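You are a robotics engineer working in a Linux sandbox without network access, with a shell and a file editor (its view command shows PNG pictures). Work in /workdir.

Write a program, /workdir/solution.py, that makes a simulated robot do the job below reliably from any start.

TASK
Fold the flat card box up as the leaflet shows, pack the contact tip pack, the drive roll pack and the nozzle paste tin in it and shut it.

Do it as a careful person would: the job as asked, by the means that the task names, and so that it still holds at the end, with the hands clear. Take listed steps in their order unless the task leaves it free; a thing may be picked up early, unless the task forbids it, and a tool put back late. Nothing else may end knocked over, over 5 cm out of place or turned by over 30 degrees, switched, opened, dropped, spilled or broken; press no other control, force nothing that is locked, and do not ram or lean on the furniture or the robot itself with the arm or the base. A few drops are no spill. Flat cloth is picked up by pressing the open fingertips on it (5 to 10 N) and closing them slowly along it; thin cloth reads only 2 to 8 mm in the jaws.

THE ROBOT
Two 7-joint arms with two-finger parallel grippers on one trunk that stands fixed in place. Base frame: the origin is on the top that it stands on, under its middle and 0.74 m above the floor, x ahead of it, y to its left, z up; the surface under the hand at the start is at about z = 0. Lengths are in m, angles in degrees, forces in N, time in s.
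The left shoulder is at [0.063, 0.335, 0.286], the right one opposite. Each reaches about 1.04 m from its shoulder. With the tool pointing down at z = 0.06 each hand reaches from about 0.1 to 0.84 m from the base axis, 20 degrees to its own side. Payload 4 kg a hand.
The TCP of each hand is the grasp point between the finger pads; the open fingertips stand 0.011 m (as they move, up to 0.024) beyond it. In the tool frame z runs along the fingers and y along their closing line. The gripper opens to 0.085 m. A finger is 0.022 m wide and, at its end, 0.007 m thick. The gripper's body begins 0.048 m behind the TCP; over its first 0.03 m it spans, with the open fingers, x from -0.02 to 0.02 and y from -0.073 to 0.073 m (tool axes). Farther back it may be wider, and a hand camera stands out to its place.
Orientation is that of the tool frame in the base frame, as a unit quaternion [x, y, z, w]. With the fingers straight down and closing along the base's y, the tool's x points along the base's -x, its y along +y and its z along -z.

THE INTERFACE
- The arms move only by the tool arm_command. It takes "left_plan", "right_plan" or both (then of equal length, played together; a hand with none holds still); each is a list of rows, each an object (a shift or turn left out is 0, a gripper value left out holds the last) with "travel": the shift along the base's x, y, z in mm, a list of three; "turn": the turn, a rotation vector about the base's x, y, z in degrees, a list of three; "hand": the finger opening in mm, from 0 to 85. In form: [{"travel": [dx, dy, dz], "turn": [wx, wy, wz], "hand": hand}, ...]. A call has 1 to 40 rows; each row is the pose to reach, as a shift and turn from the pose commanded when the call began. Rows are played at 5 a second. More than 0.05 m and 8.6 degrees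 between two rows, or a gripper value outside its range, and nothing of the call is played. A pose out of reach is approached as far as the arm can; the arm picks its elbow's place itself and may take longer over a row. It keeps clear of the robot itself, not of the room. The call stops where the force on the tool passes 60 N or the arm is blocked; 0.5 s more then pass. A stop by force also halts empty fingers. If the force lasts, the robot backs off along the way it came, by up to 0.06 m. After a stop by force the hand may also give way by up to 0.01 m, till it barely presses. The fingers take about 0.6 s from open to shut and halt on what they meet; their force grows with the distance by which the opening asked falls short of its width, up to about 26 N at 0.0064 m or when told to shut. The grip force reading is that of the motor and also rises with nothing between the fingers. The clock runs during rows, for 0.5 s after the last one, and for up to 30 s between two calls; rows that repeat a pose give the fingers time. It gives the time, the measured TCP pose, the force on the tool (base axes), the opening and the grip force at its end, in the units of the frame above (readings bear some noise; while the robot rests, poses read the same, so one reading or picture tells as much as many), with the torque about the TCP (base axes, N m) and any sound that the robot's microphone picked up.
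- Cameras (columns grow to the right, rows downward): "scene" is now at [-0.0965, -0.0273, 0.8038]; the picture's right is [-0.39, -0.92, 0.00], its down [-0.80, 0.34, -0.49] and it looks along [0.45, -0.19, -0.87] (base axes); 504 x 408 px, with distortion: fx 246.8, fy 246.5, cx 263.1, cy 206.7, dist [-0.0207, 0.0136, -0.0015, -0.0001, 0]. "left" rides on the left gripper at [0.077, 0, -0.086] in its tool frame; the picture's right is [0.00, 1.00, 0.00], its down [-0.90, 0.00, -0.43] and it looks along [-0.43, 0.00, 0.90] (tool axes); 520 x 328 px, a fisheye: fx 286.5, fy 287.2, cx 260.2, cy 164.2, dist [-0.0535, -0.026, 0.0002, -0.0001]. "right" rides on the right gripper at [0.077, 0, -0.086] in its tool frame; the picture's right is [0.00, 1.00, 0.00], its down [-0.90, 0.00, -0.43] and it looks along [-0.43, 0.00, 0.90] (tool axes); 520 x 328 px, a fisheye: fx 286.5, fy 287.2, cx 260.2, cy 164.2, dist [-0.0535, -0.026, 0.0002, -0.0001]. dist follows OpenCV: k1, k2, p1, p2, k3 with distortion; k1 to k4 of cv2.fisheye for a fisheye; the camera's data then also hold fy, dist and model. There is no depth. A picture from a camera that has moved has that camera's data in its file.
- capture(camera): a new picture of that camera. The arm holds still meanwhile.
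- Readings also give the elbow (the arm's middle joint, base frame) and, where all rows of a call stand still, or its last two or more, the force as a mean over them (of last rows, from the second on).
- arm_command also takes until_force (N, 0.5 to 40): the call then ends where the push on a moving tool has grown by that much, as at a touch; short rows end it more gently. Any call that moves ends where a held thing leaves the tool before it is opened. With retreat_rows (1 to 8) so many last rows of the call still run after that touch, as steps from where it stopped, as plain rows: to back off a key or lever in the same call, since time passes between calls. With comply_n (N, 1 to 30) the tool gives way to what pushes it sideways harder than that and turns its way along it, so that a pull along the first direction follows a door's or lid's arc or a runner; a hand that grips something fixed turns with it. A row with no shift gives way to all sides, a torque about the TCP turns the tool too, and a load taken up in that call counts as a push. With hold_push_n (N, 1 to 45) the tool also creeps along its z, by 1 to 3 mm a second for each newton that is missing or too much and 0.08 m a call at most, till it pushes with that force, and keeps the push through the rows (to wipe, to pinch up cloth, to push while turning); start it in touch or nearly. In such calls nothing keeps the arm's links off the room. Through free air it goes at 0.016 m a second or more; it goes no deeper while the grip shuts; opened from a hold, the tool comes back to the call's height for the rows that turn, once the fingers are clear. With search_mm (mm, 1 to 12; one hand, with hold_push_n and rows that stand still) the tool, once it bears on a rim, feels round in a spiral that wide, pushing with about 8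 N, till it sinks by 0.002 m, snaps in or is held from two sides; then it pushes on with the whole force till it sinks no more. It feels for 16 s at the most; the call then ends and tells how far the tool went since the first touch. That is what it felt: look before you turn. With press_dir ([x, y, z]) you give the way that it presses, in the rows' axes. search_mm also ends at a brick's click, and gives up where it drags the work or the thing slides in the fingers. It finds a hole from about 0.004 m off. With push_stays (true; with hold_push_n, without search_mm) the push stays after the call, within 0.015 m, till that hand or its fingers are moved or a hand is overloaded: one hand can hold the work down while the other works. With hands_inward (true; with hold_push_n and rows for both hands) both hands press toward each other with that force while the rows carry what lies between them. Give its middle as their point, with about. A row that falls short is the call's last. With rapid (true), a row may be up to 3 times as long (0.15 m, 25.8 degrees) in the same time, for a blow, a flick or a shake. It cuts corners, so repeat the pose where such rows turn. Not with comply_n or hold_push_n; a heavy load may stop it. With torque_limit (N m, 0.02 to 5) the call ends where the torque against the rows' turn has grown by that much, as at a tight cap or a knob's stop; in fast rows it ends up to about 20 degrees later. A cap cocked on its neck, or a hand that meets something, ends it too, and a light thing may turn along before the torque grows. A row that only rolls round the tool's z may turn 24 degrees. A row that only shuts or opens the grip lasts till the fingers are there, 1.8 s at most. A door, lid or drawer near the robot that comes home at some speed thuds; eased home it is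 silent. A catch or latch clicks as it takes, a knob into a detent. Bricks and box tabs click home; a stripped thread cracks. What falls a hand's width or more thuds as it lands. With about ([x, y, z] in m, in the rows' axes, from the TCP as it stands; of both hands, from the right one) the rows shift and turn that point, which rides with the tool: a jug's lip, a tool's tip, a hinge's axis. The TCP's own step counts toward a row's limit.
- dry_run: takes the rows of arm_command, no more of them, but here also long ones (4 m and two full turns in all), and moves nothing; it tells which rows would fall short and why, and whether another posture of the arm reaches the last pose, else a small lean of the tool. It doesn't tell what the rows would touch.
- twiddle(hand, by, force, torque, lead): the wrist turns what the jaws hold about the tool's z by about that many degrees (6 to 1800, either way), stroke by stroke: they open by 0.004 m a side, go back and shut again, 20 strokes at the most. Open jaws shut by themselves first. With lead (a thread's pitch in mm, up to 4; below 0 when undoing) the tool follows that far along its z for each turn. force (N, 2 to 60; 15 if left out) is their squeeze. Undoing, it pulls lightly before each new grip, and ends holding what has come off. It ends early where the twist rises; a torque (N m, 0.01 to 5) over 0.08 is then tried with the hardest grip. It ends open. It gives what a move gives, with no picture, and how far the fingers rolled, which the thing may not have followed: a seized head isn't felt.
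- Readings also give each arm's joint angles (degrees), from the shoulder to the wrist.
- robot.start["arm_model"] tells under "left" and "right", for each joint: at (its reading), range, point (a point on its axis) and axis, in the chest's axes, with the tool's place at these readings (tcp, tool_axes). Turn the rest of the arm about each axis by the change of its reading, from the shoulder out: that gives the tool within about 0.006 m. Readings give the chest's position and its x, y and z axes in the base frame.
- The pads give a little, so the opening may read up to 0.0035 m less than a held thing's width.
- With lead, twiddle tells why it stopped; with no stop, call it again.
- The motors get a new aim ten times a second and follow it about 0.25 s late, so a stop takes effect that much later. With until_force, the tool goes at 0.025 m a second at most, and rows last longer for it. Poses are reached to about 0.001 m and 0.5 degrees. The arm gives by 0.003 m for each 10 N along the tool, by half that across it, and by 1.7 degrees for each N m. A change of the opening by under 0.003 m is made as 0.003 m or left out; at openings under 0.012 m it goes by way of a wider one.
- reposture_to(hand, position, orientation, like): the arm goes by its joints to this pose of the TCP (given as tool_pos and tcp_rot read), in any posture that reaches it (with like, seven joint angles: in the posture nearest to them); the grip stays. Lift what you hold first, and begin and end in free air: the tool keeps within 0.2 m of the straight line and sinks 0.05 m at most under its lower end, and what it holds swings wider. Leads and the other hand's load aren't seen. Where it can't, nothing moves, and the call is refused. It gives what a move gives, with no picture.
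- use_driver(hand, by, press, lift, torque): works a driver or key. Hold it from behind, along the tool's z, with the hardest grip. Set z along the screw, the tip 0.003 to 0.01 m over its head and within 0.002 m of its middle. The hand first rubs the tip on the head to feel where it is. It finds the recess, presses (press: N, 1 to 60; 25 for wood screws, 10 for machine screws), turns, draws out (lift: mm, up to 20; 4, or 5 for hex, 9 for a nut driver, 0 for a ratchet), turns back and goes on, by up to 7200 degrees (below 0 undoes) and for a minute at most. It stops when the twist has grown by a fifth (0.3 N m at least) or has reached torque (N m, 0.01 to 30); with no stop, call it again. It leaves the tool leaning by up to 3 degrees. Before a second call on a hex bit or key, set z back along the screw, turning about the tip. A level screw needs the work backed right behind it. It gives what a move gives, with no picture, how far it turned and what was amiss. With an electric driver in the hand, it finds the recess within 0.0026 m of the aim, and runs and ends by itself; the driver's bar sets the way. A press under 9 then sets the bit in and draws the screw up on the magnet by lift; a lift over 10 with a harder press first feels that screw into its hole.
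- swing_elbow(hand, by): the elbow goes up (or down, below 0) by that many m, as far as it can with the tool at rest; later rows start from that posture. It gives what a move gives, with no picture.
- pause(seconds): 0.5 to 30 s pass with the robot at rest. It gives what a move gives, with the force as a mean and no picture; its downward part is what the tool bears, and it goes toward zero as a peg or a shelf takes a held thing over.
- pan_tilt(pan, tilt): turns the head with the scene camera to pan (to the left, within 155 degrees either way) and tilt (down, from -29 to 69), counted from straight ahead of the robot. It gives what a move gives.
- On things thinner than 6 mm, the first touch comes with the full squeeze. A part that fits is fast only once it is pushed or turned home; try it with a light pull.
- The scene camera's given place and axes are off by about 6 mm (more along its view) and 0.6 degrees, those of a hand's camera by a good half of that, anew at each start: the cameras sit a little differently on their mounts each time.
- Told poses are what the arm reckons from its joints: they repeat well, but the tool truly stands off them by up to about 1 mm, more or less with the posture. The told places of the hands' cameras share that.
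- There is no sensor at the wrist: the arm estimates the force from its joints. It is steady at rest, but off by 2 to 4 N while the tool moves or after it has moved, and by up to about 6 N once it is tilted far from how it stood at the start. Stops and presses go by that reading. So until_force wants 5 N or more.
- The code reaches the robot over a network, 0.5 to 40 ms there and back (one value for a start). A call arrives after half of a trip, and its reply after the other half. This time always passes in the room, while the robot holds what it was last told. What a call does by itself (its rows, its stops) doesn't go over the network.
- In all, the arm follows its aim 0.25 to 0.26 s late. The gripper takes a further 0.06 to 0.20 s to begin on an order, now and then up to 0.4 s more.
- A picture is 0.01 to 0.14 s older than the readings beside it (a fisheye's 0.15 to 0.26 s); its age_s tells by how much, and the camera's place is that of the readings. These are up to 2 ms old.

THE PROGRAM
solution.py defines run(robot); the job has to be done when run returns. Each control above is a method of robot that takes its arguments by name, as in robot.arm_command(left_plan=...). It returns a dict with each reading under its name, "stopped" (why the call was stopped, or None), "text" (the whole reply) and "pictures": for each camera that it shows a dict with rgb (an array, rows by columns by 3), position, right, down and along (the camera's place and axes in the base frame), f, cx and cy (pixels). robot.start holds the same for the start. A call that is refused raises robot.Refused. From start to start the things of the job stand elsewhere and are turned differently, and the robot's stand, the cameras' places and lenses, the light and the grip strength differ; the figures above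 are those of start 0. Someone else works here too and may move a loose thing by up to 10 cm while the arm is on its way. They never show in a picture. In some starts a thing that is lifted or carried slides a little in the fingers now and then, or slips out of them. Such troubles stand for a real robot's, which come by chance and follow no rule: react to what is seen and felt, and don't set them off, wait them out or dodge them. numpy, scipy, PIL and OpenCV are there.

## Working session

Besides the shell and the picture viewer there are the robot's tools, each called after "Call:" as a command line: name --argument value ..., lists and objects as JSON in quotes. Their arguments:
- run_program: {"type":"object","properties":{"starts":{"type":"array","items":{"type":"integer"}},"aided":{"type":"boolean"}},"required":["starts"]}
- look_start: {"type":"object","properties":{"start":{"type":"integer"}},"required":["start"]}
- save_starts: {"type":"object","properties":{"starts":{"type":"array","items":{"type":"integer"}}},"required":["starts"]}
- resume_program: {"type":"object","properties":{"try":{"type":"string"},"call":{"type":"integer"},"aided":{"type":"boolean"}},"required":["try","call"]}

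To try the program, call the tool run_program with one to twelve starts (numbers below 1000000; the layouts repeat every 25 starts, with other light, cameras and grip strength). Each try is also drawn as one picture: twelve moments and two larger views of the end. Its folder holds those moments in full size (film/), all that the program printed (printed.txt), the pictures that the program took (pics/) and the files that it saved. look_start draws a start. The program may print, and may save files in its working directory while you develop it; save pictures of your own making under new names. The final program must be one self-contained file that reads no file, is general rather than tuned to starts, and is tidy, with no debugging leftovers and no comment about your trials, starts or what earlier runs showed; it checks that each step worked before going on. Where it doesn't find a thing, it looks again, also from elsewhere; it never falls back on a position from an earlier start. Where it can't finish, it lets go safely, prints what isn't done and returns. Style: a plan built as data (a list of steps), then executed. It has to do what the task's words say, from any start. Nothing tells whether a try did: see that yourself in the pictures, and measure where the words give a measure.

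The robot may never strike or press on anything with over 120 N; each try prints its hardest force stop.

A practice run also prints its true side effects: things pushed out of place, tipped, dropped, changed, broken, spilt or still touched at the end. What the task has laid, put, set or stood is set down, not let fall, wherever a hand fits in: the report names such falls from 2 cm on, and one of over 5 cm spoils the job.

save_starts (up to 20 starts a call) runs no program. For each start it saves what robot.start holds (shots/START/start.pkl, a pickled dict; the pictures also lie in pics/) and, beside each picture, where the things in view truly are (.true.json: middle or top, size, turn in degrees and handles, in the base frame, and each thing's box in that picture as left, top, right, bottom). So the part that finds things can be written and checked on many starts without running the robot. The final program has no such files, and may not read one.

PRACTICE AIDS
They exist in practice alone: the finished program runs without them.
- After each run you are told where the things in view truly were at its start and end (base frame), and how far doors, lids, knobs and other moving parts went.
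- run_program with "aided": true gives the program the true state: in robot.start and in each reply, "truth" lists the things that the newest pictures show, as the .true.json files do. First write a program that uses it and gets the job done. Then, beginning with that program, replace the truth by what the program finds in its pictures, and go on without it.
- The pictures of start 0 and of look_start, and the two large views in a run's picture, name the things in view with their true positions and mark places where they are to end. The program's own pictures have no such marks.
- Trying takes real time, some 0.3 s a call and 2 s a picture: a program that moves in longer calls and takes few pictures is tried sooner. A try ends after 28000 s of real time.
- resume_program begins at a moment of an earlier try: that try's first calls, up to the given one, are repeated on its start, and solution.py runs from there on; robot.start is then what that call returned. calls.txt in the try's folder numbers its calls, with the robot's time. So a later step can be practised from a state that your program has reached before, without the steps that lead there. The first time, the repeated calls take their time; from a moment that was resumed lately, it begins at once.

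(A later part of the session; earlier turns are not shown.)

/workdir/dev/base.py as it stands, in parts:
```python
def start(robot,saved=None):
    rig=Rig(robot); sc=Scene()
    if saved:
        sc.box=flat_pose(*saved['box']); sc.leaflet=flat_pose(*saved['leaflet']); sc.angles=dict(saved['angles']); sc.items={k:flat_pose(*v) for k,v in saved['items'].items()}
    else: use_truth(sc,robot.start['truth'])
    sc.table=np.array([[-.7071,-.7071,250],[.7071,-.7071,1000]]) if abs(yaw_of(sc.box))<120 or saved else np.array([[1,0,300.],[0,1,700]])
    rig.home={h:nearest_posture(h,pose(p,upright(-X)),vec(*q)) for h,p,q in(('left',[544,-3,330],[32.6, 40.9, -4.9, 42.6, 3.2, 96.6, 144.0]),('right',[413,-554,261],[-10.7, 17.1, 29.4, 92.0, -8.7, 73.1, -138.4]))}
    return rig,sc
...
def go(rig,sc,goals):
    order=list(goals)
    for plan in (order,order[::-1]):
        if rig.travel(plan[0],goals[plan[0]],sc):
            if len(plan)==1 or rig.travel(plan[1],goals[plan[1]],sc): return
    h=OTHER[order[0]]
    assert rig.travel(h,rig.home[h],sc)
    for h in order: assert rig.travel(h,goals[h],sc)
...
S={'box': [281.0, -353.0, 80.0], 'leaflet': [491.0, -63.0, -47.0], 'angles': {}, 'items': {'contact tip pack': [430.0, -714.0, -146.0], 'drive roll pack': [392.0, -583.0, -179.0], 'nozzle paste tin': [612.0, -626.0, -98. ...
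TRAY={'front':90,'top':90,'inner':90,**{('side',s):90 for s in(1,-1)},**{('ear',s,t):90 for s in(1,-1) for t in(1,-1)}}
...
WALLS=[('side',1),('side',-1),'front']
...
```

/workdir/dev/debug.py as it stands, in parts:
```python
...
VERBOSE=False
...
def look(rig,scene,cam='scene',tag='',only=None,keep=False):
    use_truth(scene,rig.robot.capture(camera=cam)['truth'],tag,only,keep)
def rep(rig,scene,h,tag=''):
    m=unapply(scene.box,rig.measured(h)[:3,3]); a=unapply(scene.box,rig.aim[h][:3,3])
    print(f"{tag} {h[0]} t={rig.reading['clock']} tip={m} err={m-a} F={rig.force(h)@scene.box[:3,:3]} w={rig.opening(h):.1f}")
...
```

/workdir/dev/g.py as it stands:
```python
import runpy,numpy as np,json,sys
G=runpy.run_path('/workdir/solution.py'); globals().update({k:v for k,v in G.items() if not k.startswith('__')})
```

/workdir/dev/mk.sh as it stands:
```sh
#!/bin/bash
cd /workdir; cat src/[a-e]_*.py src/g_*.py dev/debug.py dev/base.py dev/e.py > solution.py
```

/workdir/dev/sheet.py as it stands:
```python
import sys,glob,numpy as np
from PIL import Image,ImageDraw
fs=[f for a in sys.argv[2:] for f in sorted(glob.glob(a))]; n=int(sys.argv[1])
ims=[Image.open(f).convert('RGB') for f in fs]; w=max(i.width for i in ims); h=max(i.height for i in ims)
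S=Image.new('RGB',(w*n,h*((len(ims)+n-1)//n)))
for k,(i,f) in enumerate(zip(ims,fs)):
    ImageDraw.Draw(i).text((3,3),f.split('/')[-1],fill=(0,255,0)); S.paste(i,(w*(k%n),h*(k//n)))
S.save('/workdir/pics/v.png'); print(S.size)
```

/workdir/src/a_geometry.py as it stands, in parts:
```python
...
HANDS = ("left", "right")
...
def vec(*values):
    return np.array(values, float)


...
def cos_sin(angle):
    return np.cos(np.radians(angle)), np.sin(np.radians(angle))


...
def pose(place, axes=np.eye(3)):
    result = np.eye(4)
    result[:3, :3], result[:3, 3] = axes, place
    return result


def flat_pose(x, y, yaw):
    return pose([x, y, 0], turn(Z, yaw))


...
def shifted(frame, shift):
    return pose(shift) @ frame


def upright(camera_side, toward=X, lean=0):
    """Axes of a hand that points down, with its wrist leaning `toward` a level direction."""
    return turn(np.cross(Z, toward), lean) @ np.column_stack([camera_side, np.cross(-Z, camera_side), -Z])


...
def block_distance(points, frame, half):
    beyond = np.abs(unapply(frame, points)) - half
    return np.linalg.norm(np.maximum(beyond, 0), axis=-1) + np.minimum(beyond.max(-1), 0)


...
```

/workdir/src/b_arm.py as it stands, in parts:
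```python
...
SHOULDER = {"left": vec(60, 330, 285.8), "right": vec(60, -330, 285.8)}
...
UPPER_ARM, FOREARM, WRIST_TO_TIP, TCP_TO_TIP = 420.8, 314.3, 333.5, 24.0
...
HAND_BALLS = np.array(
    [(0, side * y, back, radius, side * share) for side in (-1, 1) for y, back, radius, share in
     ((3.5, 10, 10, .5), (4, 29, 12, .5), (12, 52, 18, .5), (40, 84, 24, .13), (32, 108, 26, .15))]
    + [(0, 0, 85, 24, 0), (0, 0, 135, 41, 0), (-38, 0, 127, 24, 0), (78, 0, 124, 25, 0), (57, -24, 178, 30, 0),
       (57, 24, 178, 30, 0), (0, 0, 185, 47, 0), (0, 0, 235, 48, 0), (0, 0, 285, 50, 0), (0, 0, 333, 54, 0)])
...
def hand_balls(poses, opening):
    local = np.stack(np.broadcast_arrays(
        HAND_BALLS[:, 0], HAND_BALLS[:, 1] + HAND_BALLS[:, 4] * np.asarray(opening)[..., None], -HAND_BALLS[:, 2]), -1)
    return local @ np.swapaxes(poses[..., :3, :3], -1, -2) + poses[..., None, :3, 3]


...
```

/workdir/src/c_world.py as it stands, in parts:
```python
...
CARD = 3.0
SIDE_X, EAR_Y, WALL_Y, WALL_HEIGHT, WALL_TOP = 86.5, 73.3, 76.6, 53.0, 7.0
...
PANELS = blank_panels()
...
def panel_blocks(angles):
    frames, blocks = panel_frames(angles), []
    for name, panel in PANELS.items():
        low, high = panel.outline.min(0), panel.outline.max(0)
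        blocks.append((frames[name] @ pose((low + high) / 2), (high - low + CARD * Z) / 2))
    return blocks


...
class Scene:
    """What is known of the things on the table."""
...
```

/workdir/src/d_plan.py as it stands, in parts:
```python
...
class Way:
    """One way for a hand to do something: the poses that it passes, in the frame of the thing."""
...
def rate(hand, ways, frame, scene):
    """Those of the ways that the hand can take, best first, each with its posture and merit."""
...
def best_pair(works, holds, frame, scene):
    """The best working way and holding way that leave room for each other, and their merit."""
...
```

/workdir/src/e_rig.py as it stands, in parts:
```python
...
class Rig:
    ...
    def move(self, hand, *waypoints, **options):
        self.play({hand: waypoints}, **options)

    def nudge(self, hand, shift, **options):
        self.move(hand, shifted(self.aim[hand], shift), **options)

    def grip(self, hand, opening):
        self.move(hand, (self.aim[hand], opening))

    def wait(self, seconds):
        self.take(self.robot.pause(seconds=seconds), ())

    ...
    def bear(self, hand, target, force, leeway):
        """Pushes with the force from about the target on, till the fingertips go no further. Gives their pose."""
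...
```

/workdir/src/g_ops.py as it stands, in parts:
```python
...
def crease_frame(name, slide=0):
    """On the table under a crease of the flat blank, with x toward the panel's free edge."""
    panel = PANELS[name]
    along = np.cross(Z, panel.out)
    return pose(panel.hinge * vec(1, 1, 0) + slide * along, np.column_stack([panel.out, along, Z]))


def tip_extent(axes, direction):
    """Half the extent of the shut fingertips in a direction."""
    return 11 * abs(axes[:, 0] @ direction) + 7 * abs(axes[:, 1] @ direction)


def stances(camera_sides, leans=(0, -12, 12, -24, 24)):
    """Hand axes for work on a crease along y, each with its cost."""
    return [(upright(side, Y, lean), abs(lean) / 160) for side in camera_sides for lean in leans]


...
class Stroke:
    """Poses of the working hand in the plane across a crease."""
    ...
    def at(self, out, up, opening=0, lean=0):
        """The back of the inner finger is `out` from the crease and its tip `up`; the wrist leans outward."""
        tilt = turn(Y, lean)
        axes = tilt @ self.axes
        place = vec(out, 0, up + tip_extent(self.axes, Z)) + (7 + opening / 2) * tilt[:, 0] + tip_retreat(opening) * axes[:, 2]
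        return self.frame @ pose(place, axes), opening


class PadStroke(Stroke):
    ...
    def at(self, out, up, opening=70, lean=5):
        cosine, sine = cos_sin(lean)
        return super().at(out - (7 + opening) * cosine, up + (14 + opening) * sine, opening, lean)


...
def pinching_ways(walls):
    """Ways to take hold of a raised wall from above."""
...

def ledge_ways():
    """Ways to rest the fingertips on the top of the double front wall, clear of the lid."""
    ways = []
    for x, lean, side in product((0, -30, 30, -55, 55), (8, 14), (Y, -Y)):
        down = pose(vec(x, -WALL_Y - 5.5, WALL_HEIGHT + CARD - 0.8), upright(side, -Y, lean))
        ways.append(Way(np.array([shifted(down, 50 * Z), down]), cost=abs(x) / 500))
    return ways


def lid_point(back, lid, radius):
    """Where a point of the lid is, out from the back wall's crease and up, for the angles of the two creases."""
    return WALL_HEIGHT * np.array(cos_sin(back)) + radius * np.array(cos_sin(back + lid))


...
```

Call:
resume_program --try "runs/051_start12" --call 337 --aided true

```text
start 12: the program ran to its end; ended at 597 s after 22 calls; force stops 0; side effects: none; picture: runs/053_start12/film.png
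truly, at the start (base frame, m): flat card box middle [0.281, -0.35, 0.002], turned 39.0 degrees; contact tip pack middle [0.43, -0.714, 0.009], turned -146.0 degrees; flat card box inside top [0.28, -0.348, 0.003], turned 39.0 degrees; drive roll pack middle [0.392, -0.583, 0.009], turned -179.0 degrees; nozzle paste tin middle [0.612, -0.626, 0.01], turned -98.0 degrees; leaflet middle [0.491, -0.063, 0.133], turned -47.0 degrees; flat card box inner wall middle [0.383, -0.476, 0.002], turned to -0.0 degrees (shut 90.0, open 0.0); flat card box wall top middle [0.365, -0.453, 0.002], turned to -0.0 degrees (shut 90.0, open 0.0); flat card box front wall middle [0.346, -0.43, 0.002], turned to -0.0 degrees (shut 90.0, open 0.0); flat card box right front ear middle [0.434, -0.358, 0.002], turned to -0.0 degrees (shut 90.0, open 0.0); flat card box left front ear middle [0.258, -0.5, 0.002], turned to -0.0 degrees (shut 90.0, open 0.0); flat card box right side middle [0.369, -0.278, 0.002], turned to -0.0 degrees (shut 90.0, open 0.0); flat card box left side middle [0.193, -0.421, 0.002], turned to -0.0 degrees (shut 90.0, open 0.0); flat card box right back ear middle [0.305, -0.199, 0.002], turned to 0.0 degrees (shut 90.0, open 0.0)
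truly, at the end (base frame, m): flat card box middle [0.436, -0.356, 0.002], turned 79.0 degrees; contact tip pack middle [0.43, -0.714, 0.009], turned -146.0 degrees; flat card box inside top [0.435, -0.356, 0.003], turned 79.0 degrees; drive roll pack middle [0.392, -0.583, 0.009], turned -179.0 degrees; nozzle paste tin middle [0.612, -0.626, 0.01], turned -98.0 degrees; flat card box right lid wing middle [0.259, -0.24, 0.049], turned to 93.4 degrees (shut 90.0, open 0.0); flat card box lid flap middle [0.181, -0.308, 0.069], turned to 91.8 degrees (shut 90.0, open 0.0); flat card box lid middle [0.242, -0.319, 0.028], turned to 8.8 degrees (shut 90.0, open 0.0); flat card box left lid wing middle [0.229, -0.399, 0.049], turned to 93.1 degrees (shut 90.0, open 0.0); flat card box right back ear middle [0.377, -0.287, 0.028], turned to 93.1 degrees (shut 90.0, open 0.0); flat card box left back ear middle [0.355, -0.399, 0.028], turned to 91.9 degrees (shut 90.0, open 0.0); flat card box back wall middle [0.335, -0.337, 0.005], turned to 7.4 degrees (shut 90.0, open 0.0); flat card box left side middle [0.42, -0.441, 0.028], turned to 90.1 degrees (shut 90.0, open 0.0); flat card box right side middle [0.452, -0.271, 0.028], turned to 90.1 degrees (shut 90.0, open 0.0); flat card box inner wall middle [0.505, -0.369, 0.03], turned to 98.6 degrees (shut 90.0, open 0.0); leaflet middle [0.491, -0.063, 0.133], turned -47.0 degrees
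truly, parts that move: flat card box inner wall turns from 90 (shut) to 0 (open) degrees: -0 at the start, -0 to 98.6 on the way, 98.6 at the end; flat card box wall top turns from 90 (shut) to 0 (open) degrees: -0 at the start, -0 to 80.5 on the way, 80.5 at the end; flat card box front wall turns from 90 (shut) to 0 (open) degrees: -0 at the start, -0 to -0 on the way, -0 at the end; flat card box right front ear turns from 90 (shut) to 0 (open) degrees: -0 at the start, -0 to -0 on the way, -0 at the end; flat card box left front ear turns from 90 (shut) to 0 (open) degrees: -0 at the start, -0 to -0 on the way, -0 at the end; flat card box right side turns from 90 (shut) to 0 (open) degrees: -0 at the start, -0 to 90.1 on the way, 90.1 at the end; flat card box left side turns from 90 (shut) to 0 (open) degrees: -0 at the start, -0 to 90.2 on the way, 90.1 at the end; flat card box right back ear turns from 90 (shut) to 0 (open) degrees: 0 at the start, 0 to 93.1 on the way, 93.1 at the end
     bear 0.2 want [-0. -0. -4.] felt [ 0.6 -1.8 -3.8]
     bear 1.5 want [ -2.9 -14.7  -3. ] felt [ -2.3 -12.9   0.4]
     bear 0.4 want [ -2.9 -14.7  -3. ] felt [ -2.6 -14.    0.2]
   catch off -1.9 [14.2  0.1 -0.2] table -0.2
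  look tipped Lwing=93 MOVED [0.8 1.2] 0 tilt 8 Rwing=29 back=7 flap=92 lid=2
   overfold [1.5 0.4 2.1] [-0.8  0.5  0.7]
  look folded Lwing=93 MOVED [0.8 1.2] 0 tilt 8 Rwing=93 back=7 flap=92 lid=2
  look  Lbear=92 Lside=90 Lwing=93 Rbear=93 Rside=90 Rwing=93 back=7 flap=92 inner=99 lid=9
  look  Lbear=92 Lside=90 Lwing=93 Rbear=93 Rside=90 Rwing=93 back=7 flap=92 inner=99 lid=9
SAVED {'box': [436.0, -356.0, 79.0], 'leaflet': [491.0, -63.0, -47.0], 'angles': {('wing', 1): 93, 'back': 7, 'lid': 9, ('wing', -1): 93, ('ear', -1, 1): 92, ('ear', 1, 1): 93, 'flap': 92, ('side', -1): 90, ('side', 1): 90, 'inner': 99, 'top': 80}, 'items': {'contact tip pack': [430.0, -714.0, -146.0], 'drive roll pack': [392.0, -583.0, -179.0], 'nozzle paste tin': [612.0, -626.0, -98.0]}}
```

```bash
cd /workdir
cat > dev/e.py <<'E'
def clear_ways(ways,states,skip=(),margin=5):
    poses=np.array([w.poses[1] for w in ways]); balls=hand_balls(poses,np.array([10 for w in ways])); room=np.inf
    for angles in states:
        for name,block in zip(PANELS,panel_blocks(angles)):
            if name in skip: room=np.minimum(room,(block_distance(balls,*block)-HAND_BALLS[:,3]).min(1))
    return [w for w,r in zip(ways,room) if r>margin]
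def on_lid(st,E,R=118,lean=None,press=0,back=None):
    b=min(90,7+(E-16)*.9) if back is None else back
    lean=np.interp(E,(100,150),(25,0)) if lean is None else lean
    c,s=cos_sin(E); n=vec(s,-c)*(1.5-press)
    if E<90-lean: p=lid_point(b,E-b,144.9)+n-27*np.array(cos_sin(90-lean))
    else: p=lid_point(b,E-b,R)+n
    return st.at(p[0],p[1]+1.5,0,lean)
def run(robot):
    global VERBOSE; VERBOSE=False
    rig,sc=start(robot,S); sc.box=flat_pose(436,-356,79); A={**TRAY,'flap':92,('wing',-1):93,('wing',1):93}; sc.angles={**A,'back':7,'lid':9}
    states=[{**A,'back':b,'lid':l} for b,l in((7,9),(45,15),(90,0),(90,20))]
    holds=clear_ways(pinching_ways(WALLS),states,('lid','flap',('wing',1),('wing',-1)))
    works=[]
    for slide,(axes,cost) in product((0,-25,25),stances((Y,-Y),(0,-15,15))):
        w=Way(None,0,cost+abs(slide)/600,{'frame':crease_frame('back',slide),'axes':axes}); st=Stroke(w,np.eye(4))
        w.poses=np.array([st.at(215,110,0,25)[0],st.at(200,20,0,25)[0]]+[on_lid(st,E)[0] for E in(50,90,110)]); works.append(w)
    w,h,m=best_pair(works,holds,sc.box,sc); print(m,w.hand,w.poses[1],h.poses[1])
    go(rig,sc,{h.hand:h.joints[0],w.hand:w.joints[0]})
    rig.move(h.hand,(sc.box@h.poses[0],34),sc.box@h.poses[0],sc.box@h.poses[1]); rig.grip(h.hand,0); rep(rig,sc,h.hand,'pinch')
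    st=Stroke(w,sc.box); k=w.hand
    def peek(t): rig.wait(.5); rep(rig,sc,k,t); look(rig,sc,k,t,keep=True); look(rig,sc,h.hand,t,keep=True,only=['back','lid','flap','wing'])
    rig.move(k,st.at(200,20,0,25))
    for a,b in((16,50),(50,85),(85,110)):
        rig.move(k,*[on_lid(st,E) for E in np.linspace(a,b,6)],step=12); peek(b)
    rig.grip(h.hand,30); rig.move(h.hand,shifted(sc.box@h.poses[1],42*Z),shifted(sc.box@h.poses[1],60*Z-130*sc.box[:3,1])); peek('released')
    for a,b in((110,140),(140,155),(155,165),(165,180)):
        rig.move(k,*[on_lid(st,E) for E in np.linspace(a,b,6)],step=8); peek(b)
    rig.move(k,on_lid(st,180,press=3)); peek('pressed'); rig.wait(5); rig.nudge(k,80*Z); peek('off'); rig.wait(3); look(rig,sc,'scene')
E
dev/mk.sh; python3 dev/mock.py 12
```

```text
Traceback (most recent call last):
  File "/workdir/dev/mock.py", line 39, in <module>
    G['run'](m)
    ~~~~~~~~^^^
  File "/workdir/solution.py", line 1016, in run
    w,h,m=best_pair(works,holds,sc.box,sc); print(m,w.hand,w.poses[1],h.poses[1])
                                                    ^^^^^^
AttributeError: 'NoneType' object has no attribute 'hand'
```

```bash
cd /workdir && cat > /tmp/t.py <<'E'
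exec(open('dev/g.py').read())
sc=Scene(flat_pose(436,-356,79),{},flat_pose(491,-63,-47),{k:flat_pose(*v) for k,v in S['items'].items()})
A={**TRAY,'flap':92,('wing',-1):93,('wing',1):93}
states=[{**A,'back':b,'lid':l} for b,l in((7,9),(45,15),(90,0),(90,20))]
holds=clear_ways(pinching_ways(WALLS),states,('lid','flap',('wing',1),('wing',-1)))
works=[]
for slide,(axes,cost) in product((0,-25,25),stances((Y,-Y),(0,-15,15,-30,30))):
    w=Way(None,0,cost+abs(slide)/600,{'frame':crease_frame('back',slide),'axes':axes}); st=Stroke(w,np.eye(4))
    w.poses=np.array([st.at(215,110,0,25)[0],st.at(200,20,0,25)[0]]+[on_lid(st,E)[0] for E in(50,90,110)]); works.append(w)
print(len(holds),works[0].poses[:,:3,3])
for h in HANDS: print(h,[round(w.merit,2) for w in rate(h,works,sc.box,sc)],[round(w.merit,2) for w in rate(h,holds,sc.box,sc)][:10])
for h in HANDS:
  P=sc.box@works[0].poses; print(np.linalg.norm(P[:,:3,3]-WRIST_TO_TIP*P[:,:3,2]-SHOULDER[h],axis=1))
E
python3 /tmp/t.py
```

```text
32 [[  0.  297.9 107. ]
 [  0.  282.9  17. ]
 [  0.  207.8 116.4]
 [  0.   99.4 167.4]
 [  0.   44.2 163.5]]
left [np.float64(0.43)] [np.float64(0.27)]
right [] [np.float64(0.92), np.float64(0.92), np.float64(0.87), np.float64(0.87), np.float64(0.87), np.float64(0.87), np.float64(0.8), np.float64(0.8), np.float64(0.8), np.float64(0.8)]
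[617.2 607.4 634.4 680.6 717.8]
[146.9  75.8 143.  232.  291.9]
```

```bash
cd /workdir && python3 - <<'E'
p='src/g_ops.py'; s=open(p).read()
s=s.replace("+ (7 + opening / 2) * tilt[:, 0] + tip_retreat","+ (tip_extent(self.axes, X) + opening / 2) * tilt[:, 0] + tip_retreat")
open(p,'w').write(s)
p='dev/e.py'; s=open(p).read()
s=s.replace("lean=np.interp(E,(100,150),(25,0)) if","lean=np.interp(E,(100,150),(st.lean,0)) if")
s=s.replace("""    for slide,(axes,cost) in product((0,-25,25),stances((Y,-Y),(0,-15,15))):
        w=Way(None,0,cost+abs(slide)/600,{'frame':crease_frame('back',slide),'axes':axes}); st=Stroke(w,np.eye(4))
        w.poses=np.array([st.at(215,110,0,25)[0],st.at(200,20,0,25)[0]]""","""    for slide,(axes,cost),lean in product((0,-25,25),stances((X,-X),(0,-15,15,-28,28)),(0,15)):
        w=Way(None,0,cost+abs(slide)/600,{'frame':crease_frame('back',slide),'axes':axes,'lean':lean}); st=Stroke(w,np.eye(4)); st.lean=lean
        w.poses=np.array([st.at(215,110,0,lean)[0],st.at(200,20,0,lean)[0]]""")
s=s.replace("st=Stroke(w,sc.box); k=w.hand","st=Stroke(w,sc.box); k=w.hand; st.lean=w.detail['lean']").replace("st.at(200,20,0,25)","st.at(200,20,0,st.lean)")
open(p,'w').write(s)
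E
dev/mk.sh; python3 dev/mock.py 12 | head -20
```

```text
0.6359471752541757 left [[  0.   -0.9  -0.5  25. ]
 [ -1.    0.    0.  287.6]
 [  0.    0.5  -0.9  23.3]
 [  0.    0.    0.    1. ]] [[  1.    0.    0.    0. ]
 [  0.   -1.    0.  -73.1]
 [  0.    0.   -1.   22. ]
 [  0.    0.    0.    1. ]]
pinch r t=19.5 tip=[  0.  -73.1  22. ] err=[ 0. -0.  0.] F=[0. 0. 0.] w=0.0
50 l t=24.0 tip=[ 25.  223.9 120.2] err=[-0.  0. -0.] F=[0. 0. 0.] w=0.0
  look 50 
  look 50 
85 l t=27.2 tip=[ 25.  120.6 171.5] err=[-0.  0. -0.] F=[0. 0. 0.] w=0.0
  look 85 
  look 85 
110 l t=30.4 tip=[ 25.   48.7 169.2] err=[-0.  0. -0.] F=[0. 0. 0.] w=0.0
  look 110 
  look 110 
released l t=33.5 tip=[ 25.   48.7 169.2] err=[-0.  0. -0.] F=[0. 0. 0.] w=0.0
  look released 
  look released 
```

Call:
resume_program --try "runs/053_start12" --call 359 --aided true

```text
start 12: the program ran to its end; ended at 659 s after 51 calls; force stops 0; side effects: none; picture: runs/054_start12/film.png
truly, at the start (base frame, m): flat card box middle [0.281, -0.35, 0.002], turned 39.0 degrees; contact tip pack middle [0.43, -0.714, 0.009], turned -146.0 degrees; flat card box inside top [0.28, -0.348, 0.003], turned 39.0 degrees; drive roll pack middle [0.392, -0.583, 0.009], turned -179.0 degrees; nozzle paste tin middle [0.612, -0.626, 0.01], turned -98.0 degrees; leaflet middle [0.491, -0.063, 0.133], turned -47.0 degrees; flat card box inner wall middle [0.383, -0.476, 0.002], turned to -0.0 degrees (shut 90.0, open 0.0); flat card box wall top middle [0.365, -0.453, 0.002], turned to -0.0 degrees (shut 90.0, open 0.0); flat card box front wall middle [0.346, -0.43, 0.002], turned to -0.0 degrees (shut 90.0, open 0.0); flat card box right front ear middle [0.434, -0.358, 0.002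], turned to -0.0 degrees (shut 90.0, open 0.0); flat card box left front ear middle [0.258, -0.5, 0.002], turned to -0.0 degrees (shut 90.0, open 0.0); flat card box right side middle [0.369, -0.278, 0.002], turned to -0.0 degrees (shut 90.0, open 0.0); flat card box left side middle [0.193, -0.421, 0.002], turned to -0.0 degrees (shut 90.0, open 0.0); flat card box right back ear middle [0.305, -0.199, 0.002], turned to 0.0 degrees (shut 90.0, open 0.0)
truly, at the end (base frame, m): flat card box middle [0.581, -0.425, 0.002], turned 63.0 degrees; contact tip pack middle [0.43, -0.714, 0.009], turned -146.0 degrees; flat card box inside top [0.579, -0.424, 0.003], turned 63.0 degrees; drive roll pack middle [0.392, -0.583, 0.009], turned -179.0 degrees; nozzle paste tin middle [0.612, -0.626, 0.01], turned -98.0 degrees; flat card box wall top middle [0.646, -0.458, 0.055], turned to 80.8 degrees (shut 90.0, open 0.0); flat card box right front ear middle [0.672, -0.407, 0.028], turned to 89.6 degrees (shut 90.0, open 0.0); flat card box right side middle [0.619, -0.347, 0.028], turned to 90.1 degrees (shut 90.0, open 0.0); flat card box inner wall middle [0.643, -0.456, 0.029], turned to 98.3 degrees (shut 90.0, open 0.0); flat card box front wall middle [0.649, -0.459, 0.028], turned to 89.5 degrees (shut 90.0, open 0.0); flat card box right lid wing middle [0.453, -0.27, 0.07], turned to 92.6 degrees (shut 90.0, open 0.0); flat card box lid flap middle [0.365, -0.317, 0.104], turned to 91.8 degrees (shut 90.0, open 0.0); flat card box lid middle [0.41, -0.339, 0.05], turned to 14.2 degrees (shut 90.0, open 0.0); flat card box right back ear middle [0.542, -0.341, 0.028], turned to 92.8 degrees (shut 90.0, open 0.0); flat card box left lid wing middle [0.38, -0.415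, 0.07], turned to 93.0 degrees (shut 90.0, open 0.0); flat card box back wall middle [0.489, -0.379, 0.009], turned to 15.1 degrees (shut 90.0, open 0.0)
truly, parts that move: flat card box inner wall turns from 90 (shut) to 0 (open) degrees: -0 at the start, -0 to 99.6 on the way, 98.3 at the end; flat card box wall top turns from 90 (shut) to 0 (open) degrees: -0 at the start, -0 to 80.9 on the way, 80.8 at the end; flat card box front wall turns from 90 (shut) to 0 (open) degrees: -0 at the start, -0 to 90 on the way, 89.5 at the end; flat card box right front ear turns from 90 (shut) to 0 (open) degrees: -0 at the start, -0 to 89.6 on the way, 89.6 at the end; flat card box left front ear turns from 90 (shut) to 0 (open) degrees: -0 at the start, -0 to 89.6 on the way, 89.6 at the end; flat card box right side turns from 90 (shut) to 0 (open) degrees: -0 at the start, -0 to 90.1 on the way, 90.1 at the end; flat card box left side turns from 90 (shut) to 0 (open) degrees: -0 at the start, -0 to 90.2 on the way, 90.1 at the end; flat card box right back ear turns from 90 (shut) to 0 (open) degrees: 0 at the start, 0 to 93.1 on the way, 92.8 at the end
25.   49.  169.1] err=[-0.   0.3 -0. ] F=[ 1.6 -0.7 -1.6] w=0.0
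  look 110 Lside=90 Lwing=93 Rbear=93 Rfear=90 Rside=90 Rwing=93 flap=92 front=90 inner=100 lid=43 top=81
  look 110 Lwing=93 Rwing=93 flap=92 lid=43
released l t=633.3 tip=[ 25.   48.8 169. ] err=[ 0.   0.2 -0.1] F=[ 1.3 -1.5 -1.7] w=0.0
  look released Lside=90 Lwing=93 MOVED [ -40.1 -155.5] -16 tilt 0 Rbear=93 Rfear=90 Rside=90 Rwing=93 flap=92 front=90 inner=98 lid=16 top=81
  look released Lwing=93 MOVED [ -40.1 -155.5] -16 tilt 0 Rwing=93 flap=92 lid=16
140 l t=637.2 tip=[ 24.8  -1.7 135. ] err=[-0.2  0.1  0.3] F=[ 1.4 -0.6  0.1] w=0.0
  look 140 Lside=90 Lwing=93 MOVED [ -40.1 -155.5] -16 tilt 0 Rbear=93 Rfear=90 Rside=90 Rwing=93 flap=92 front=90 inner=98 lid=16 top=81
  look 140 Lwing=93 MOVED [ -40.1 -155.5] -16 tilt 0 Rwing=93 flap=92 lid=16
155 l t=640.1 tip=[ 25.1 -19.2 109.2] err=[ 0.1 -0.5  0.2] F=[ 2.4 -0.8 -1.3] w=0.0
  look 155 Lwing=93 MOVED [ -40.1 -155.5] -16 tilt 0 Rbear=93 Rfear=90 Rside=90 Rwing=93 back=18 flap=92 front=90 inner=98 lid=16 top=81
  look 155 Lwing=93 MOVED [ -40.1 -155.5] -16 tilt 0 Rwing=93 back=18 flap=92 lid=16
165 l t=643.0 tip=[ 25.3 -25.9  90.3] err=[0.3 0.1 0.6] F=[ 1.3 -1.2 -0.8] w=0.0
  look 165 Lbear=92 Lwing=93 MOVED [ -40.1 -155.5] -16 tilt 0 Rbear=93 Rside=90 Rwing=93 back=18 flap=92 front=90 inner=98 lid=16 top=81
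  look 165 Lwing=93 MOVED [ -40.1 -155.5] -16 tilt 0 Rwing=93 back=18 flap=92 lid=16
180 l t=645.8 tip=[ 25.1 -30.4  59.5] err=[ 0.1 -0.   0.3] F=[ 0.  -0.6 -1. ] w=0.0
  look 180 Lbear=92 Lwing=93 MOVED [ -40.1 -155.5] -16 tilt 0 Rbear=93 Rside=90 Rwing=93 back=16 flap=92 front=90 inner=98 lid=15 top=81
  look 180 Lwing=93 MOVED [ -40.1 -155.5] -16 tilt 0 Rwing=93 back=16 flap=92 lid=15
pressed l t=647.7 tip=[ 25.  -30.6  56.6] err=[-0.  -0.2  0.4] F=[ 0.5 -1.2 -1.8] w=0.0
  look pressed Lbear=92 Lwing=93 MOVED [ -40.1 -155.5] -16 tilt 0 Rbear=93 Rside=90 Rwing=93 back=15 flap=92 front=90 inner=98 lid=14 top=81
  look pressed Lwing=93 MOVED [ -40.1 -155.5] -16 tilt 0 Rwing=93 back=15 flap=92 lid=14
off l t=655.5 tip=[ 25.3 -30.8 136.2] err=[ 0.3 -0.4 -0. ] F=[-0.4 -1.5 -0.8] w=0.0
  look off Lwing=93 MOVED [ -40.1 -155.5] -16 tilt 0 Rbear=93 Rfear=90 Rside=90 Rwing=93 back=15 flap=92 front=90 inner=98 lid=14 top=81
  look off Lwing=93 MOVED [ -40.1 -155.5] -16 tilt 0 Rwing=93 back=15 flap=92 lid=14
  look  Lwing=93 MOVED [ -40.1 -155.5] -16 tilt 0 Rbear=93 Rfear=90 Rside=90 Rwing=93 back=15 flap=92 front=90 inner=98 lid=14 top=81
```

```bash
cd /workdir && head -20 runs/054_start12/printed.txt | cut -c1-170; tail -52 runs/054_start12/calls.txt | head -32 | tr '\n' ';'; ls runs/054_start12/pics/*.png | tr '\n' ' '; python3 dev/sheet.py 3 $(ls runs/054_start12/pics/*.png | head -9)
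```

```text
0.6359471752541757 left [[  0.   -0.9  -0.5  25. ]
 [ -1.    0.    0.  287.6]
 [  0.    0.5  -0.9  23.3]
 [  0.    0.    0.    1. ]] [[  1.    0.    0.    0. ]
 [  0.   -1.    0.  -73.1]
 [  0.    0.   -1.   22. ]
 [  0.    0.    0.    1. ]]
pinch r t=616.5 tip=[  0.  -72.8  21.4] err=[ 0.   0.3 -0.6] F=[-0.8 -0.6  0.6] w=9.7
50 l t=621.6 tip=[ 24.9 223.9 120.4] err=[-0.1 -0.   0.3] F=[ 0.2 -1.2 -2.2] w=0.0
  look 50 Lbear=92 Lfear=90 Lside=90 Lwing=93 Rbear=93 Rside=90 Rwing=93 flap=92 inner=100 lid=24 top=81
  look 50 Lwing=93 Rwing=93 flap=92 lid=24
85 l t=625.5 tip=[ 25.2 120.9 171.7] err=[0.2 0.3 0.2] F=[ 2.4 -0.8 -1.4] w=0.0
  look 85 Lside=90 Lwing=93 Rbear=93 Rfear=90 Rside=90 Rwing=93 flap=92 front=90 inner=100 lid=36 top=81
  look 85 Lwing=93 Rwing=93 flap=92 lid=36
110 l t=629.3 tip=[ 25.   49.  169.1] err=[-0.   0.3 -0. ] F=[ 1.6 -0.7 -1.6] w=0.0
  look 110 Lside=90 Lwing=93 Rbear=93 Rfear=90 Rside=90 Rwing=93 flap=92 front=90 inner=100 lid=43 top=81
  look 110 Lwing=93 Rwing=93 flap=92 lid=43
released l t=633.3 tip=[ 25.   48.8 169. ] err=[ 0.   0.2 -0.1] F=[ 1.3 -1.5 -1.7] w=0.0
  look released Lside=90 Lwing=93 MOVED [ -40.1 -155.5] -16 tilt 0 Rbear=93 Rfear=90 Rside=90 Rwing=93 flap=92 front=90 inner=98 lid=16 top=81
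  look released Lwing=93 MOVED [ -40.1 -155.5] -16 tilt 0 Rwing=93 flap=92 lid=16
359 597.4 s capture;360 602.5 s reposture_to;361 606.8 s reposture_to;362 610.8 s reposture_to;363 613.4 s reposture_to;364 615.3 s arm_command;365 616.5 s arm_command;366 617.8 s arm_command;367 620.5 s arm_command;368 621.6 s pause;369 621.6 s capture;370 621.7 s capture;371 624.4 s arm_command;372 625.5 s pause;373 625.5 s capture;374 625.5 s capture;375 628.3 s arm_command;376 629.3 s pause;377 629.4 s capture;378 629.4 s capture;379 630.4 s arm_command;380 632.3 s arm_command;381 633.3 s pause;382 633.4 s capture;383 633.4 s capture;384 636.2 s arm_command;385 637.2 s pause;386 637.2 s capture;387 637.3 s capture;388 639.0 s arm_command;389 640.1 s pause;390 640.1 s capture;runs/054_start12/pics/417_left.png runs/054_start12/pics/427_left.png runs/054_start12/pics/428_right.png runs/054_start12/pics/431_left.png runs/054_start12/pics/432_right.png runs/054_start12/pics/436_left.png runs/054_start12/pics/437_right.png runs/054_start12/pics/441_left.png runs/054_start12/pics/442_right.png runs/054_start12/pics/445_left.png runs/054_start12/pics/446_right.png runs/054_start12/pics/449_left.png runs/054_start12/pics/450_right.png runs/054_start12/pics/453_left.png runs/054_start12/pics/454_right.png runs/054_start12/pics/457_left.png runs/054_start12/pics/458_right.png runs/054_start12/pics/461_left.png runs/054_start12/pics/462_right.png runs/054_start12/pics/466_left.png runs/054_start12/pics/467_right.png runs/054_start12/pics/469_scene.png (1560, 984)
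```

View /workdir/pics/v.png

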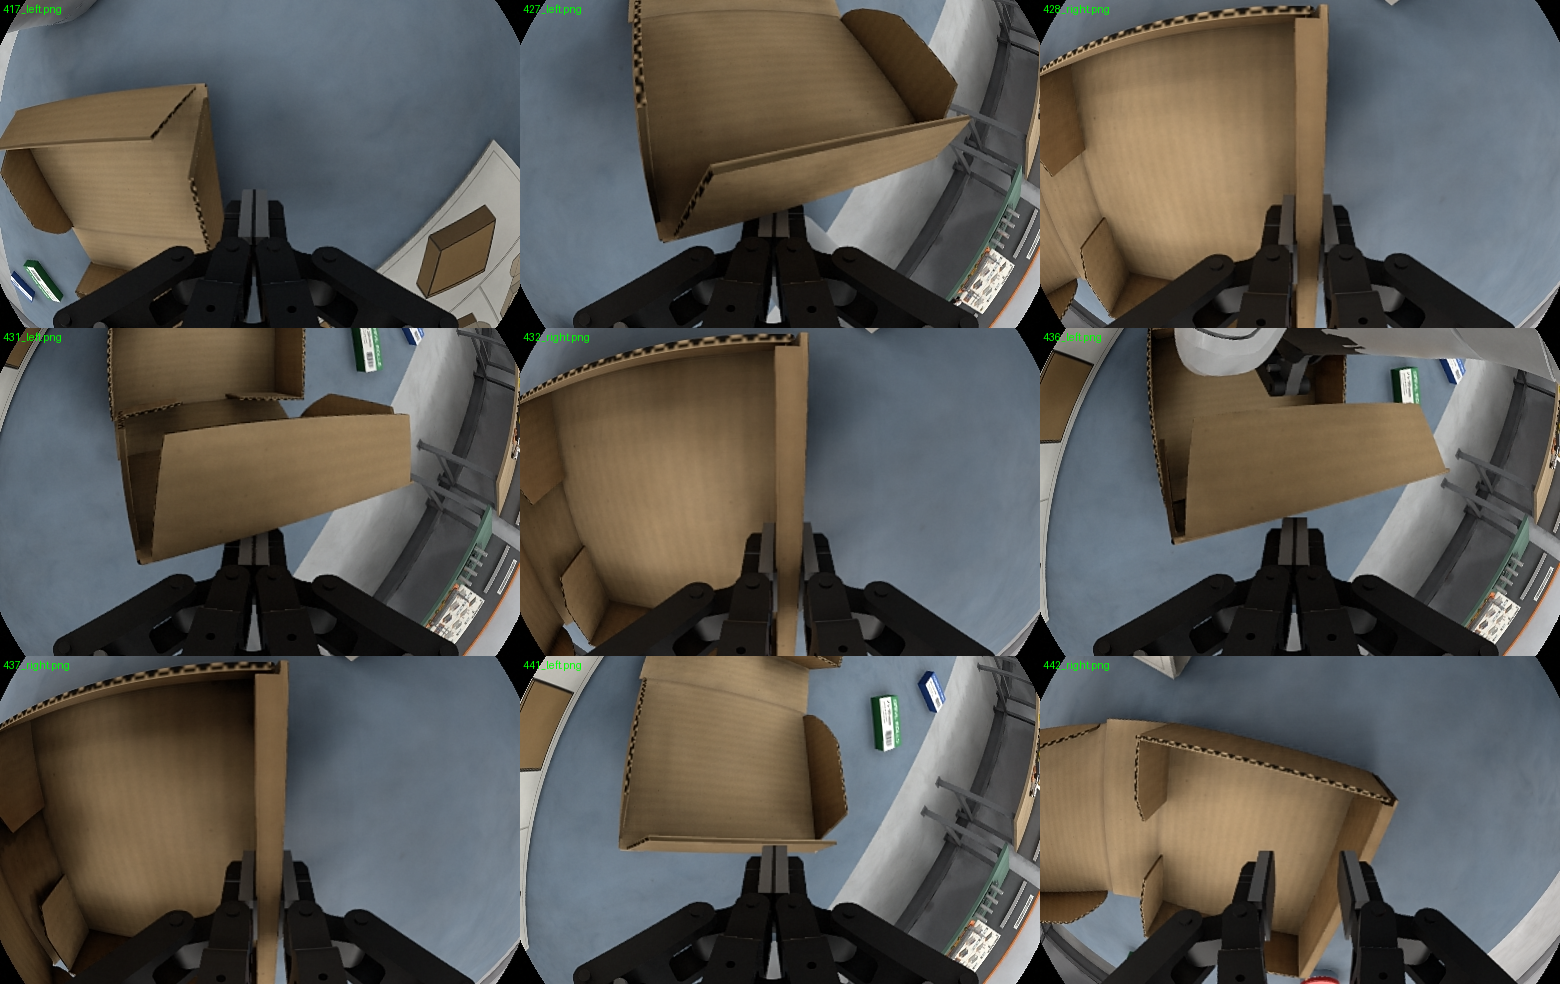

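```bash
cd /workdir
cat > dev/e.py <<'E'
def on_lid(st,E,R=None,lean=None,press=0,back=None):
    b=np.interp(E,(16,50,85,110,128),(7,27,50,72,90)) if back is None else back
    R=np.interp(E,(100,120,140,170),(118,62,62,80)) if R is None else R
    lean=st.lean if lean is None else lean
    c,s=cos_sin(E); n=vec(s,-c)*(1.5-press)
    if E<90-lean: p=lid_point(b,E-b,144.9)+n-27*np.array(cos_sin(90-lean))
    else: p=lid_point(b,E-b,R)+n
    return st.at(p[0],p[1]+1.5,0,lean)
def run(robot):
    global VERBOSE; VERBOSE=False
    rig,sc=start(robot,S); sc.box=flat_pose(436,-356,79); A={**TRAY,'flap':92,('wing',-1):93,('wing',1):93}; sc.angles={**A,'back':7,'lid':9}
    holds=ledge_ways()
    works=[]
    for slide,(axes,cost),lean in product((0,-25,25),stances((X,-X),(0,-15,15,-28,28)),(0,12)):
        w=Way(None,0,cost+abs(slide)/600,{'frame':crease_frame('back',slide),'axes':axes,'lean':lean}); st=Stroke(w,np.eye(4)); st.lean=lean
        w.poses=np.array([st.at(215,110,0,lean)[0],st.at(200,20,0,lean)[0]]+[on_lid(st,E)[0] for E in(50,90,130,180)]); works.append(w)
    w,h,m=best_pair(works,holds,sc.box,sc); print(m,w.hand,w.poses[1][:3,2:].T.ravel(),h.poses[1][:3,2:].T.ravel())
    go(rig,sc,{h.hand:h.joints[0],w.hand:w.joints[0]})
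    rig.move(h.hand,shifted(sc.box@h.poses[1],5*Z)); rig.bear(h.hand,sc.box@h.poses[1],-9*Z,8); rep(rig,sc,h.hand,'ledge')
    st=Stroke(w,sc.box); k=w.hand; st.lean=w.detail['lean']
    def peek(t): rig.wait(.5); rep(rig,sc,k,t); look(rig,sc,'scene',t,keep=True,only=['back','lid','flap','wing'])
    rig.move(k,st.at(200,20,0,st.lean))
    for a,b in((16,100),(100,120),(120,135),(135,150),(150,160),(160,168),(168,180)):
        rig.move(k,*[on_lid(st,E) for E in np.linspace(a,b,12 if a==16 else 5)],step=12); peek(b); look(rig,sc,h.hand,keep=True,only=['back','lid','flap','wing'])
    rig.move(k,on_lid(st,180,press=3)); peek('pressed'); rep(rig,sc,h.hand); rig.wait(5); rig.nudge(k,80*Z); peek('off'); rig.nudge(h.hand,60*Z); rig.wait(3); peek('end')
E
dev/mk.sh; python3 dev/mock.py 12 | head -2
```

```text
0.6329295390811834 left [ -0.5   0.   -0.9  25.  287.6  23.3] [  0.    0.1  -1.  -30.  -82.1  55.2]
ledge r t=17.6 tip=[-30.1 -80.3  50.3] err=[-0.  0. -0.] F=[0. 0. 0.] w=85.3
```

Call:
resume_program --try "runs/053_start12" --call 359 --aided true

```text
start 12: the program ran to its end; ended at 652 s after 46 calls; force stops 0; side effects: spares box lid is still touched; picture: runs/055_start12/film.png
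truly, at the start (base frame, m): flat card box middle [0.281, -0.35, 0.002], turned 39.0 degrees; contact tip pack middle [0.43, -0.714, 0.009], turned -146.0 degrees; flat card box inside top [0.28, -0.348, 0.003], turned 39.0 degrees; drive roll pack middle [0.392, -0.583, 0.009], turned -179.0 degrees; nozzle paste tin middle [0.612, -0.626, 0.01], turned -98.0 degrees; leaflet middle [0.491, -0.063, 0.133], turned -47.0 degrees; flat card box inner wall middle [0.383, -0.476, 0.002], turned to -0.0 degrees (shut 90.0, open 0.0); flat card box wall top middle [0.365, -0.453, 0.002], turned to -0.0 degrees (shut 90.0, open 0.0); flat card box front wall middle [0.346, -0.43, 0.002], turned to -0.0 degrees (shut 90.0, open 0.0); flat card box right front ear middle [0.434, -0.358, 0.002], turned to -0.0 degrees (shut 90.0, open 0.0); flat card box left front ear middle [0.258, -0.5, 0.002], turned to -0.0 degrees (shut 90.0, open 0.0); flat card box right side middle [0.369, -0.278, 0.002], turned to -0.0 degrees (shut 90.0, open 0.0); flat card box left side middle [0.193, -0.421, 0.002], turned to -0.0 degrees (shut 90.0, open 0.0); flat card box right back ear middle [0.305, -0.199, 0.002], turned to 0.0 degrees (shut 90.0, open 0.0)
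truly, at the end (base frame, m): flat card box middle [0.44, -0.357, 0.002], turned 78.0 degrees; contact tip pack middle [0.43, -0.714, 0.009], turned -146.0 degrees; flat card box inside top [0.438, -0.357, 0.003], turned 78.0 degrees; drive roll pack middle [0.392, -0.583, 0.009], turned -179.0 degrees; nozzle paste tin middle [0.612, -0.626, 0.01], turned -98.0 degrees; flat card box lid flap middle [0.473, -0.364, 0.135], turned to 92.3 degrees (shut 90.0, open 0.0); flat card box lid middle [0.408, -0.35, 0.103], turned to 56.8 degrees (shut 90.0, open 0.0); flat card box right lid wing middle [0.44, -0.274, 0.09], turned to 93.3 degrees (shut 90.0, open 0.0); flat card box wall top middle [0.512, -0.372, 0.054], turned to 93.2 degrees (shut 90.0, open 0.0); flat card box front wall middle [0.515, -0.373, 0.028], turned to 89.5 degrees (shut 90.0, open 0.0); flat card box inner wall middle [0.508, -0.371, 0.028], turned to 86.1 degrees (shut 90.0, open 0.0); flat card box left lid wing middle [0.406, -0.433, 0.09], turned to 93.0 degrees (shut 90.0, open 0.0); flat card box right side middle [0.458, -0.272, 0.028], turned to 90.1 degrees (shut 90.0, open 0.0); flat card box right back ear middle [0.382, -0.286, 0.028], turned to 93.6 degrees (shut 90.0, open 0.0); flat card box left side middle [0.422, -0.441, 0.028], turned to 90.1 degrees (shut 90.0, open 0.0); flat card box back wall middle [0.361, -0.34, 0.028], turned to 80.2 degrees (shut 90.0, open 0.0)
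truly, parts that move: flat card box inner wall turns from 90 (shut) to 0 (open) degrees: -0 at the start, -0 to 98.6 on the way, 86.1 at the end; flat card box wall top turns from 90 (shut) to 0 (open) degrees: -0 at the start, -0 to 93.2 on the way, 93.2 at the end; flat card box front wall turns from 90 (shut) to 0 (open) degrees: -0 at the start, -0 to 90.4 on the way, 89.5 at the end; flat card box right front ear turns from 90 (shut) to 0 (open) degrees: -0 at the start, -0 to -0 on the way, -0 at the end; flat card box left front ear turns from 90 (shut) to 0 (open) degrees: -0 at the start, -0 to -0 on the way, -0 at the end; flat card box right side turns from 90 (shut) to 0 (open) degrees: -0 at the start, -0 to 90.1 on the way, 90.1 at the end; flat card box left side turns from 90 (shut) to 0 (open) degrees: -0 at the start, -0 to 90.1 on the way, 90.1 at the end; flat card box right back ear turns from 90 (shut) to 0 (open) degrees: 0 at the start, 0 to 93.6 on the way, 93.6 at the end
0.6329295390811834 left [ -0.5   0.   -0.9  25.  287.6  23.3] [  0.    0.1  -1.  -30.  -82.1  55.2]
ledge r t=612.4 tip=[-30.  -81.2  55.3] err=[ 0.  -0.8  5.1] F=[ 0.3  0.1 10.6] w=0.0
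100 l t=619.9 tip=[ 25.3  93.2 169.1] err=[0.3 0.8 0.5] F=[ 1.1 -0.9 -2.7] w=0.0
  look 100 Lwing=93 MOVED [0. 0.] 0 tilt 1 Rwing=93 back=61 flap=92 lid=38
  look  Lwing=93 MOVED [0. 0.] 0 tilt 1 Rwing=93 back=61 flap=92 lid=38
120 l t=623.4 tip=[ 25.2  65.7 112.2] err=[0.2 0.4 0.5] F=[ 1.2 -0.2  1. ] w=0.0
  look 120 Lwing=93 Rwing=93 back=74 flap=92 lid=49
  look  Lwing=93 Rwing=93 back=74 flap=92 lid=49
135 l t=626.0 tip=[ 25.3  44.8 103.6] err=[0.3 0.  0.9] F=[ 0.9 -0.   0.9] w=0.0
  look 135 Lwing=93 Rwing=93 back=86 flap=92 lid=49
  look  Lwing=93 Rwing=93 back=86 flap=92 lid=49
150 l t=628.7 tip=[25.  29.8 93.7] err=[-0.   0.4  0.6] F=[-0.8 -0.4 -0.2] w=0.0
  look 150 Lwing=93 Rwing=93 back=90 flap=92 lid=57
  look  Lwing=93 Rwing=93 back=90 flap=92 lid=57
160 l t=631.4 tip=[25.1 18.8 85.2] err=[0.1 0.3 0.7] F=[-0.   1.2  0.7] w=0.0
  look 160 Lwing=93 Rwing=93 back=90 flap=94 lid=67
  look  Lwing=93 Rwing=93 back=90 flap=94 lid=67
168 l t=634.0 tip=[24.9 12.9 80.4] err=[-0.1  2.1  4.8] F=[2.6 4.6 5.2] w=0.0
  look 168 Lwing=93 Rwing=93 back=91 flap=96 lid=71
  look  Lwing=93 Rwing=93 back=91 flap=96 lid=71
180 l t=636.7 tip=[22.9  9.1 79.5] err=[-2.1  1.5 20.2] F=[ 9.4 10.  22.7] w=0.0
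  look 180 Lwing=93 MOVED [-1.4 -3.3] 0 tilt 0 Rwing=93 back=91 flap=97 lid=71
  look  Lwing=93 MOVED [-1.4 -3.3] 0 tilt 0 Rwing=93 back=91 flap=97 lid=71
pressed l t=638.6 tip=[22.7  8.8 79.3] err=[-2.3  1.2 23. ] F=[11.3 10.6 26.4] w=0.0
  look pressed Lwing=93 MOVED [-1.2 -4.3] 0 tilt 0 Rwing=93 back=91 flap=98 lid=71
 r t=638.6 tip=[-31.8 -83.9  54.8] err=[-1.8 -3.6  4.5] F=[-2.4 -5.   6.9] w=0.0
off l t=646.5 tip=[ 24.9   7.6 136.4] err=[-0.1 -0.   0.1] F=[ 0.8  0.1 -1.6] w=0.0
  look off Lwing=93 MOVED [-0.2 -4.1] -1 tilt 0 Rwing=93 back=80 flap=92 lid=57
end l t=652.2 tip=[ 24.9   7.6 136.3] err=[-0.1 -0.   0. ] F=[ 1.   0.1 -1.8] w=0.0
  look end Lwing=93 MOVED [-0.2 -4.1] -1 tilt 0 Rwing=93 back=80 flap=92 lid=57
```

```bash
cd /workdir
python3 - <<'E'
p='src/g_ops.py'; s=open(p).read()
a=s.index('def ledge_ways('); b=s.index('def lid_point(')
s=s[:a]+'''def ledge_ways(sides=(-Y, X, -X)):
    """Ways to rest the fingertips on the double front wall so that they also guide the lid's flap in behind it."""
    ways = []
    for x, lean, side in product((0, -25, 25, -45, 45), (20, 27), sides):
        axes, (cosine, sine) = upright(side, -Y, lean), cos_sin(lean)
        half = tip_extent(upright(side), Y)
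        inner_edge = vec(x, -65, WALL_HEIGHT + CARD + min(12.5, 2 * half * cosine) * sine / cosine)
        down = pose(inner_edge - half * vec(0, cosine, sine), axes)
        ways.append(Way(np.array([shifted(down, 50 * Z), down]), cost=abs(x) / 500))
    return ways


'''+s[b:]
open(p,'w').write(s)
p='dev/e.py'; s=open(p).read()
s=s.replace("holds=ledge_ways()","holds=ledge_ways((-Y,))").replace("(118,62,62,80)","(118,62,62,62)")
a=s.index("    for a,b in((16,100)")
s=s[:a]+'''    for a,b in((16,135),(135,155),(155,162),(162,170)):
        rig.move(k,*[on_lid(st,E) for E in np.linspace(a,b,18 if a==16 else 5)],step=12); peek(b); look(rig,sc,h.hand,keep=True,only=['back','lid','flap','wing','top','inner'])
    rig.move(h.hand,shifted(sc.box@h.poses[1],3*Z-15*sc.box[:3,1]),shifted(sc.box@h.poses[1],25*Z-50*sc.box[:3,1]),step=10); peek('holder off')
    rig.move(k,*[on_lid(st,E) for E in np.linspace(170,180,4)]); peek(180)
    rig.move(k,on_lid(st,180,press=3)); peek('pressed'); rig.wait(5); rig.nudge(k,80*Z); peek('off'); rig.wait(10); peek('end'); look(rig,sc,h.hand,keep=True)
'''
open(p,'w').write(s)
E
dev/mk.sh; python3 dev/mock.py 12 | head -2
```

```text
0.6358536664150402 left [ -0.5   0.   -0.9  25.  287.6  23.3] [  0.    0.3  -0.9   0.  -75.3  56.8]
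ledge r t=17.5 tip=[ -0.1 -73.8  52. ] err=[0. 0. 0.] F=[0. 0. 0.] w=85.3
```

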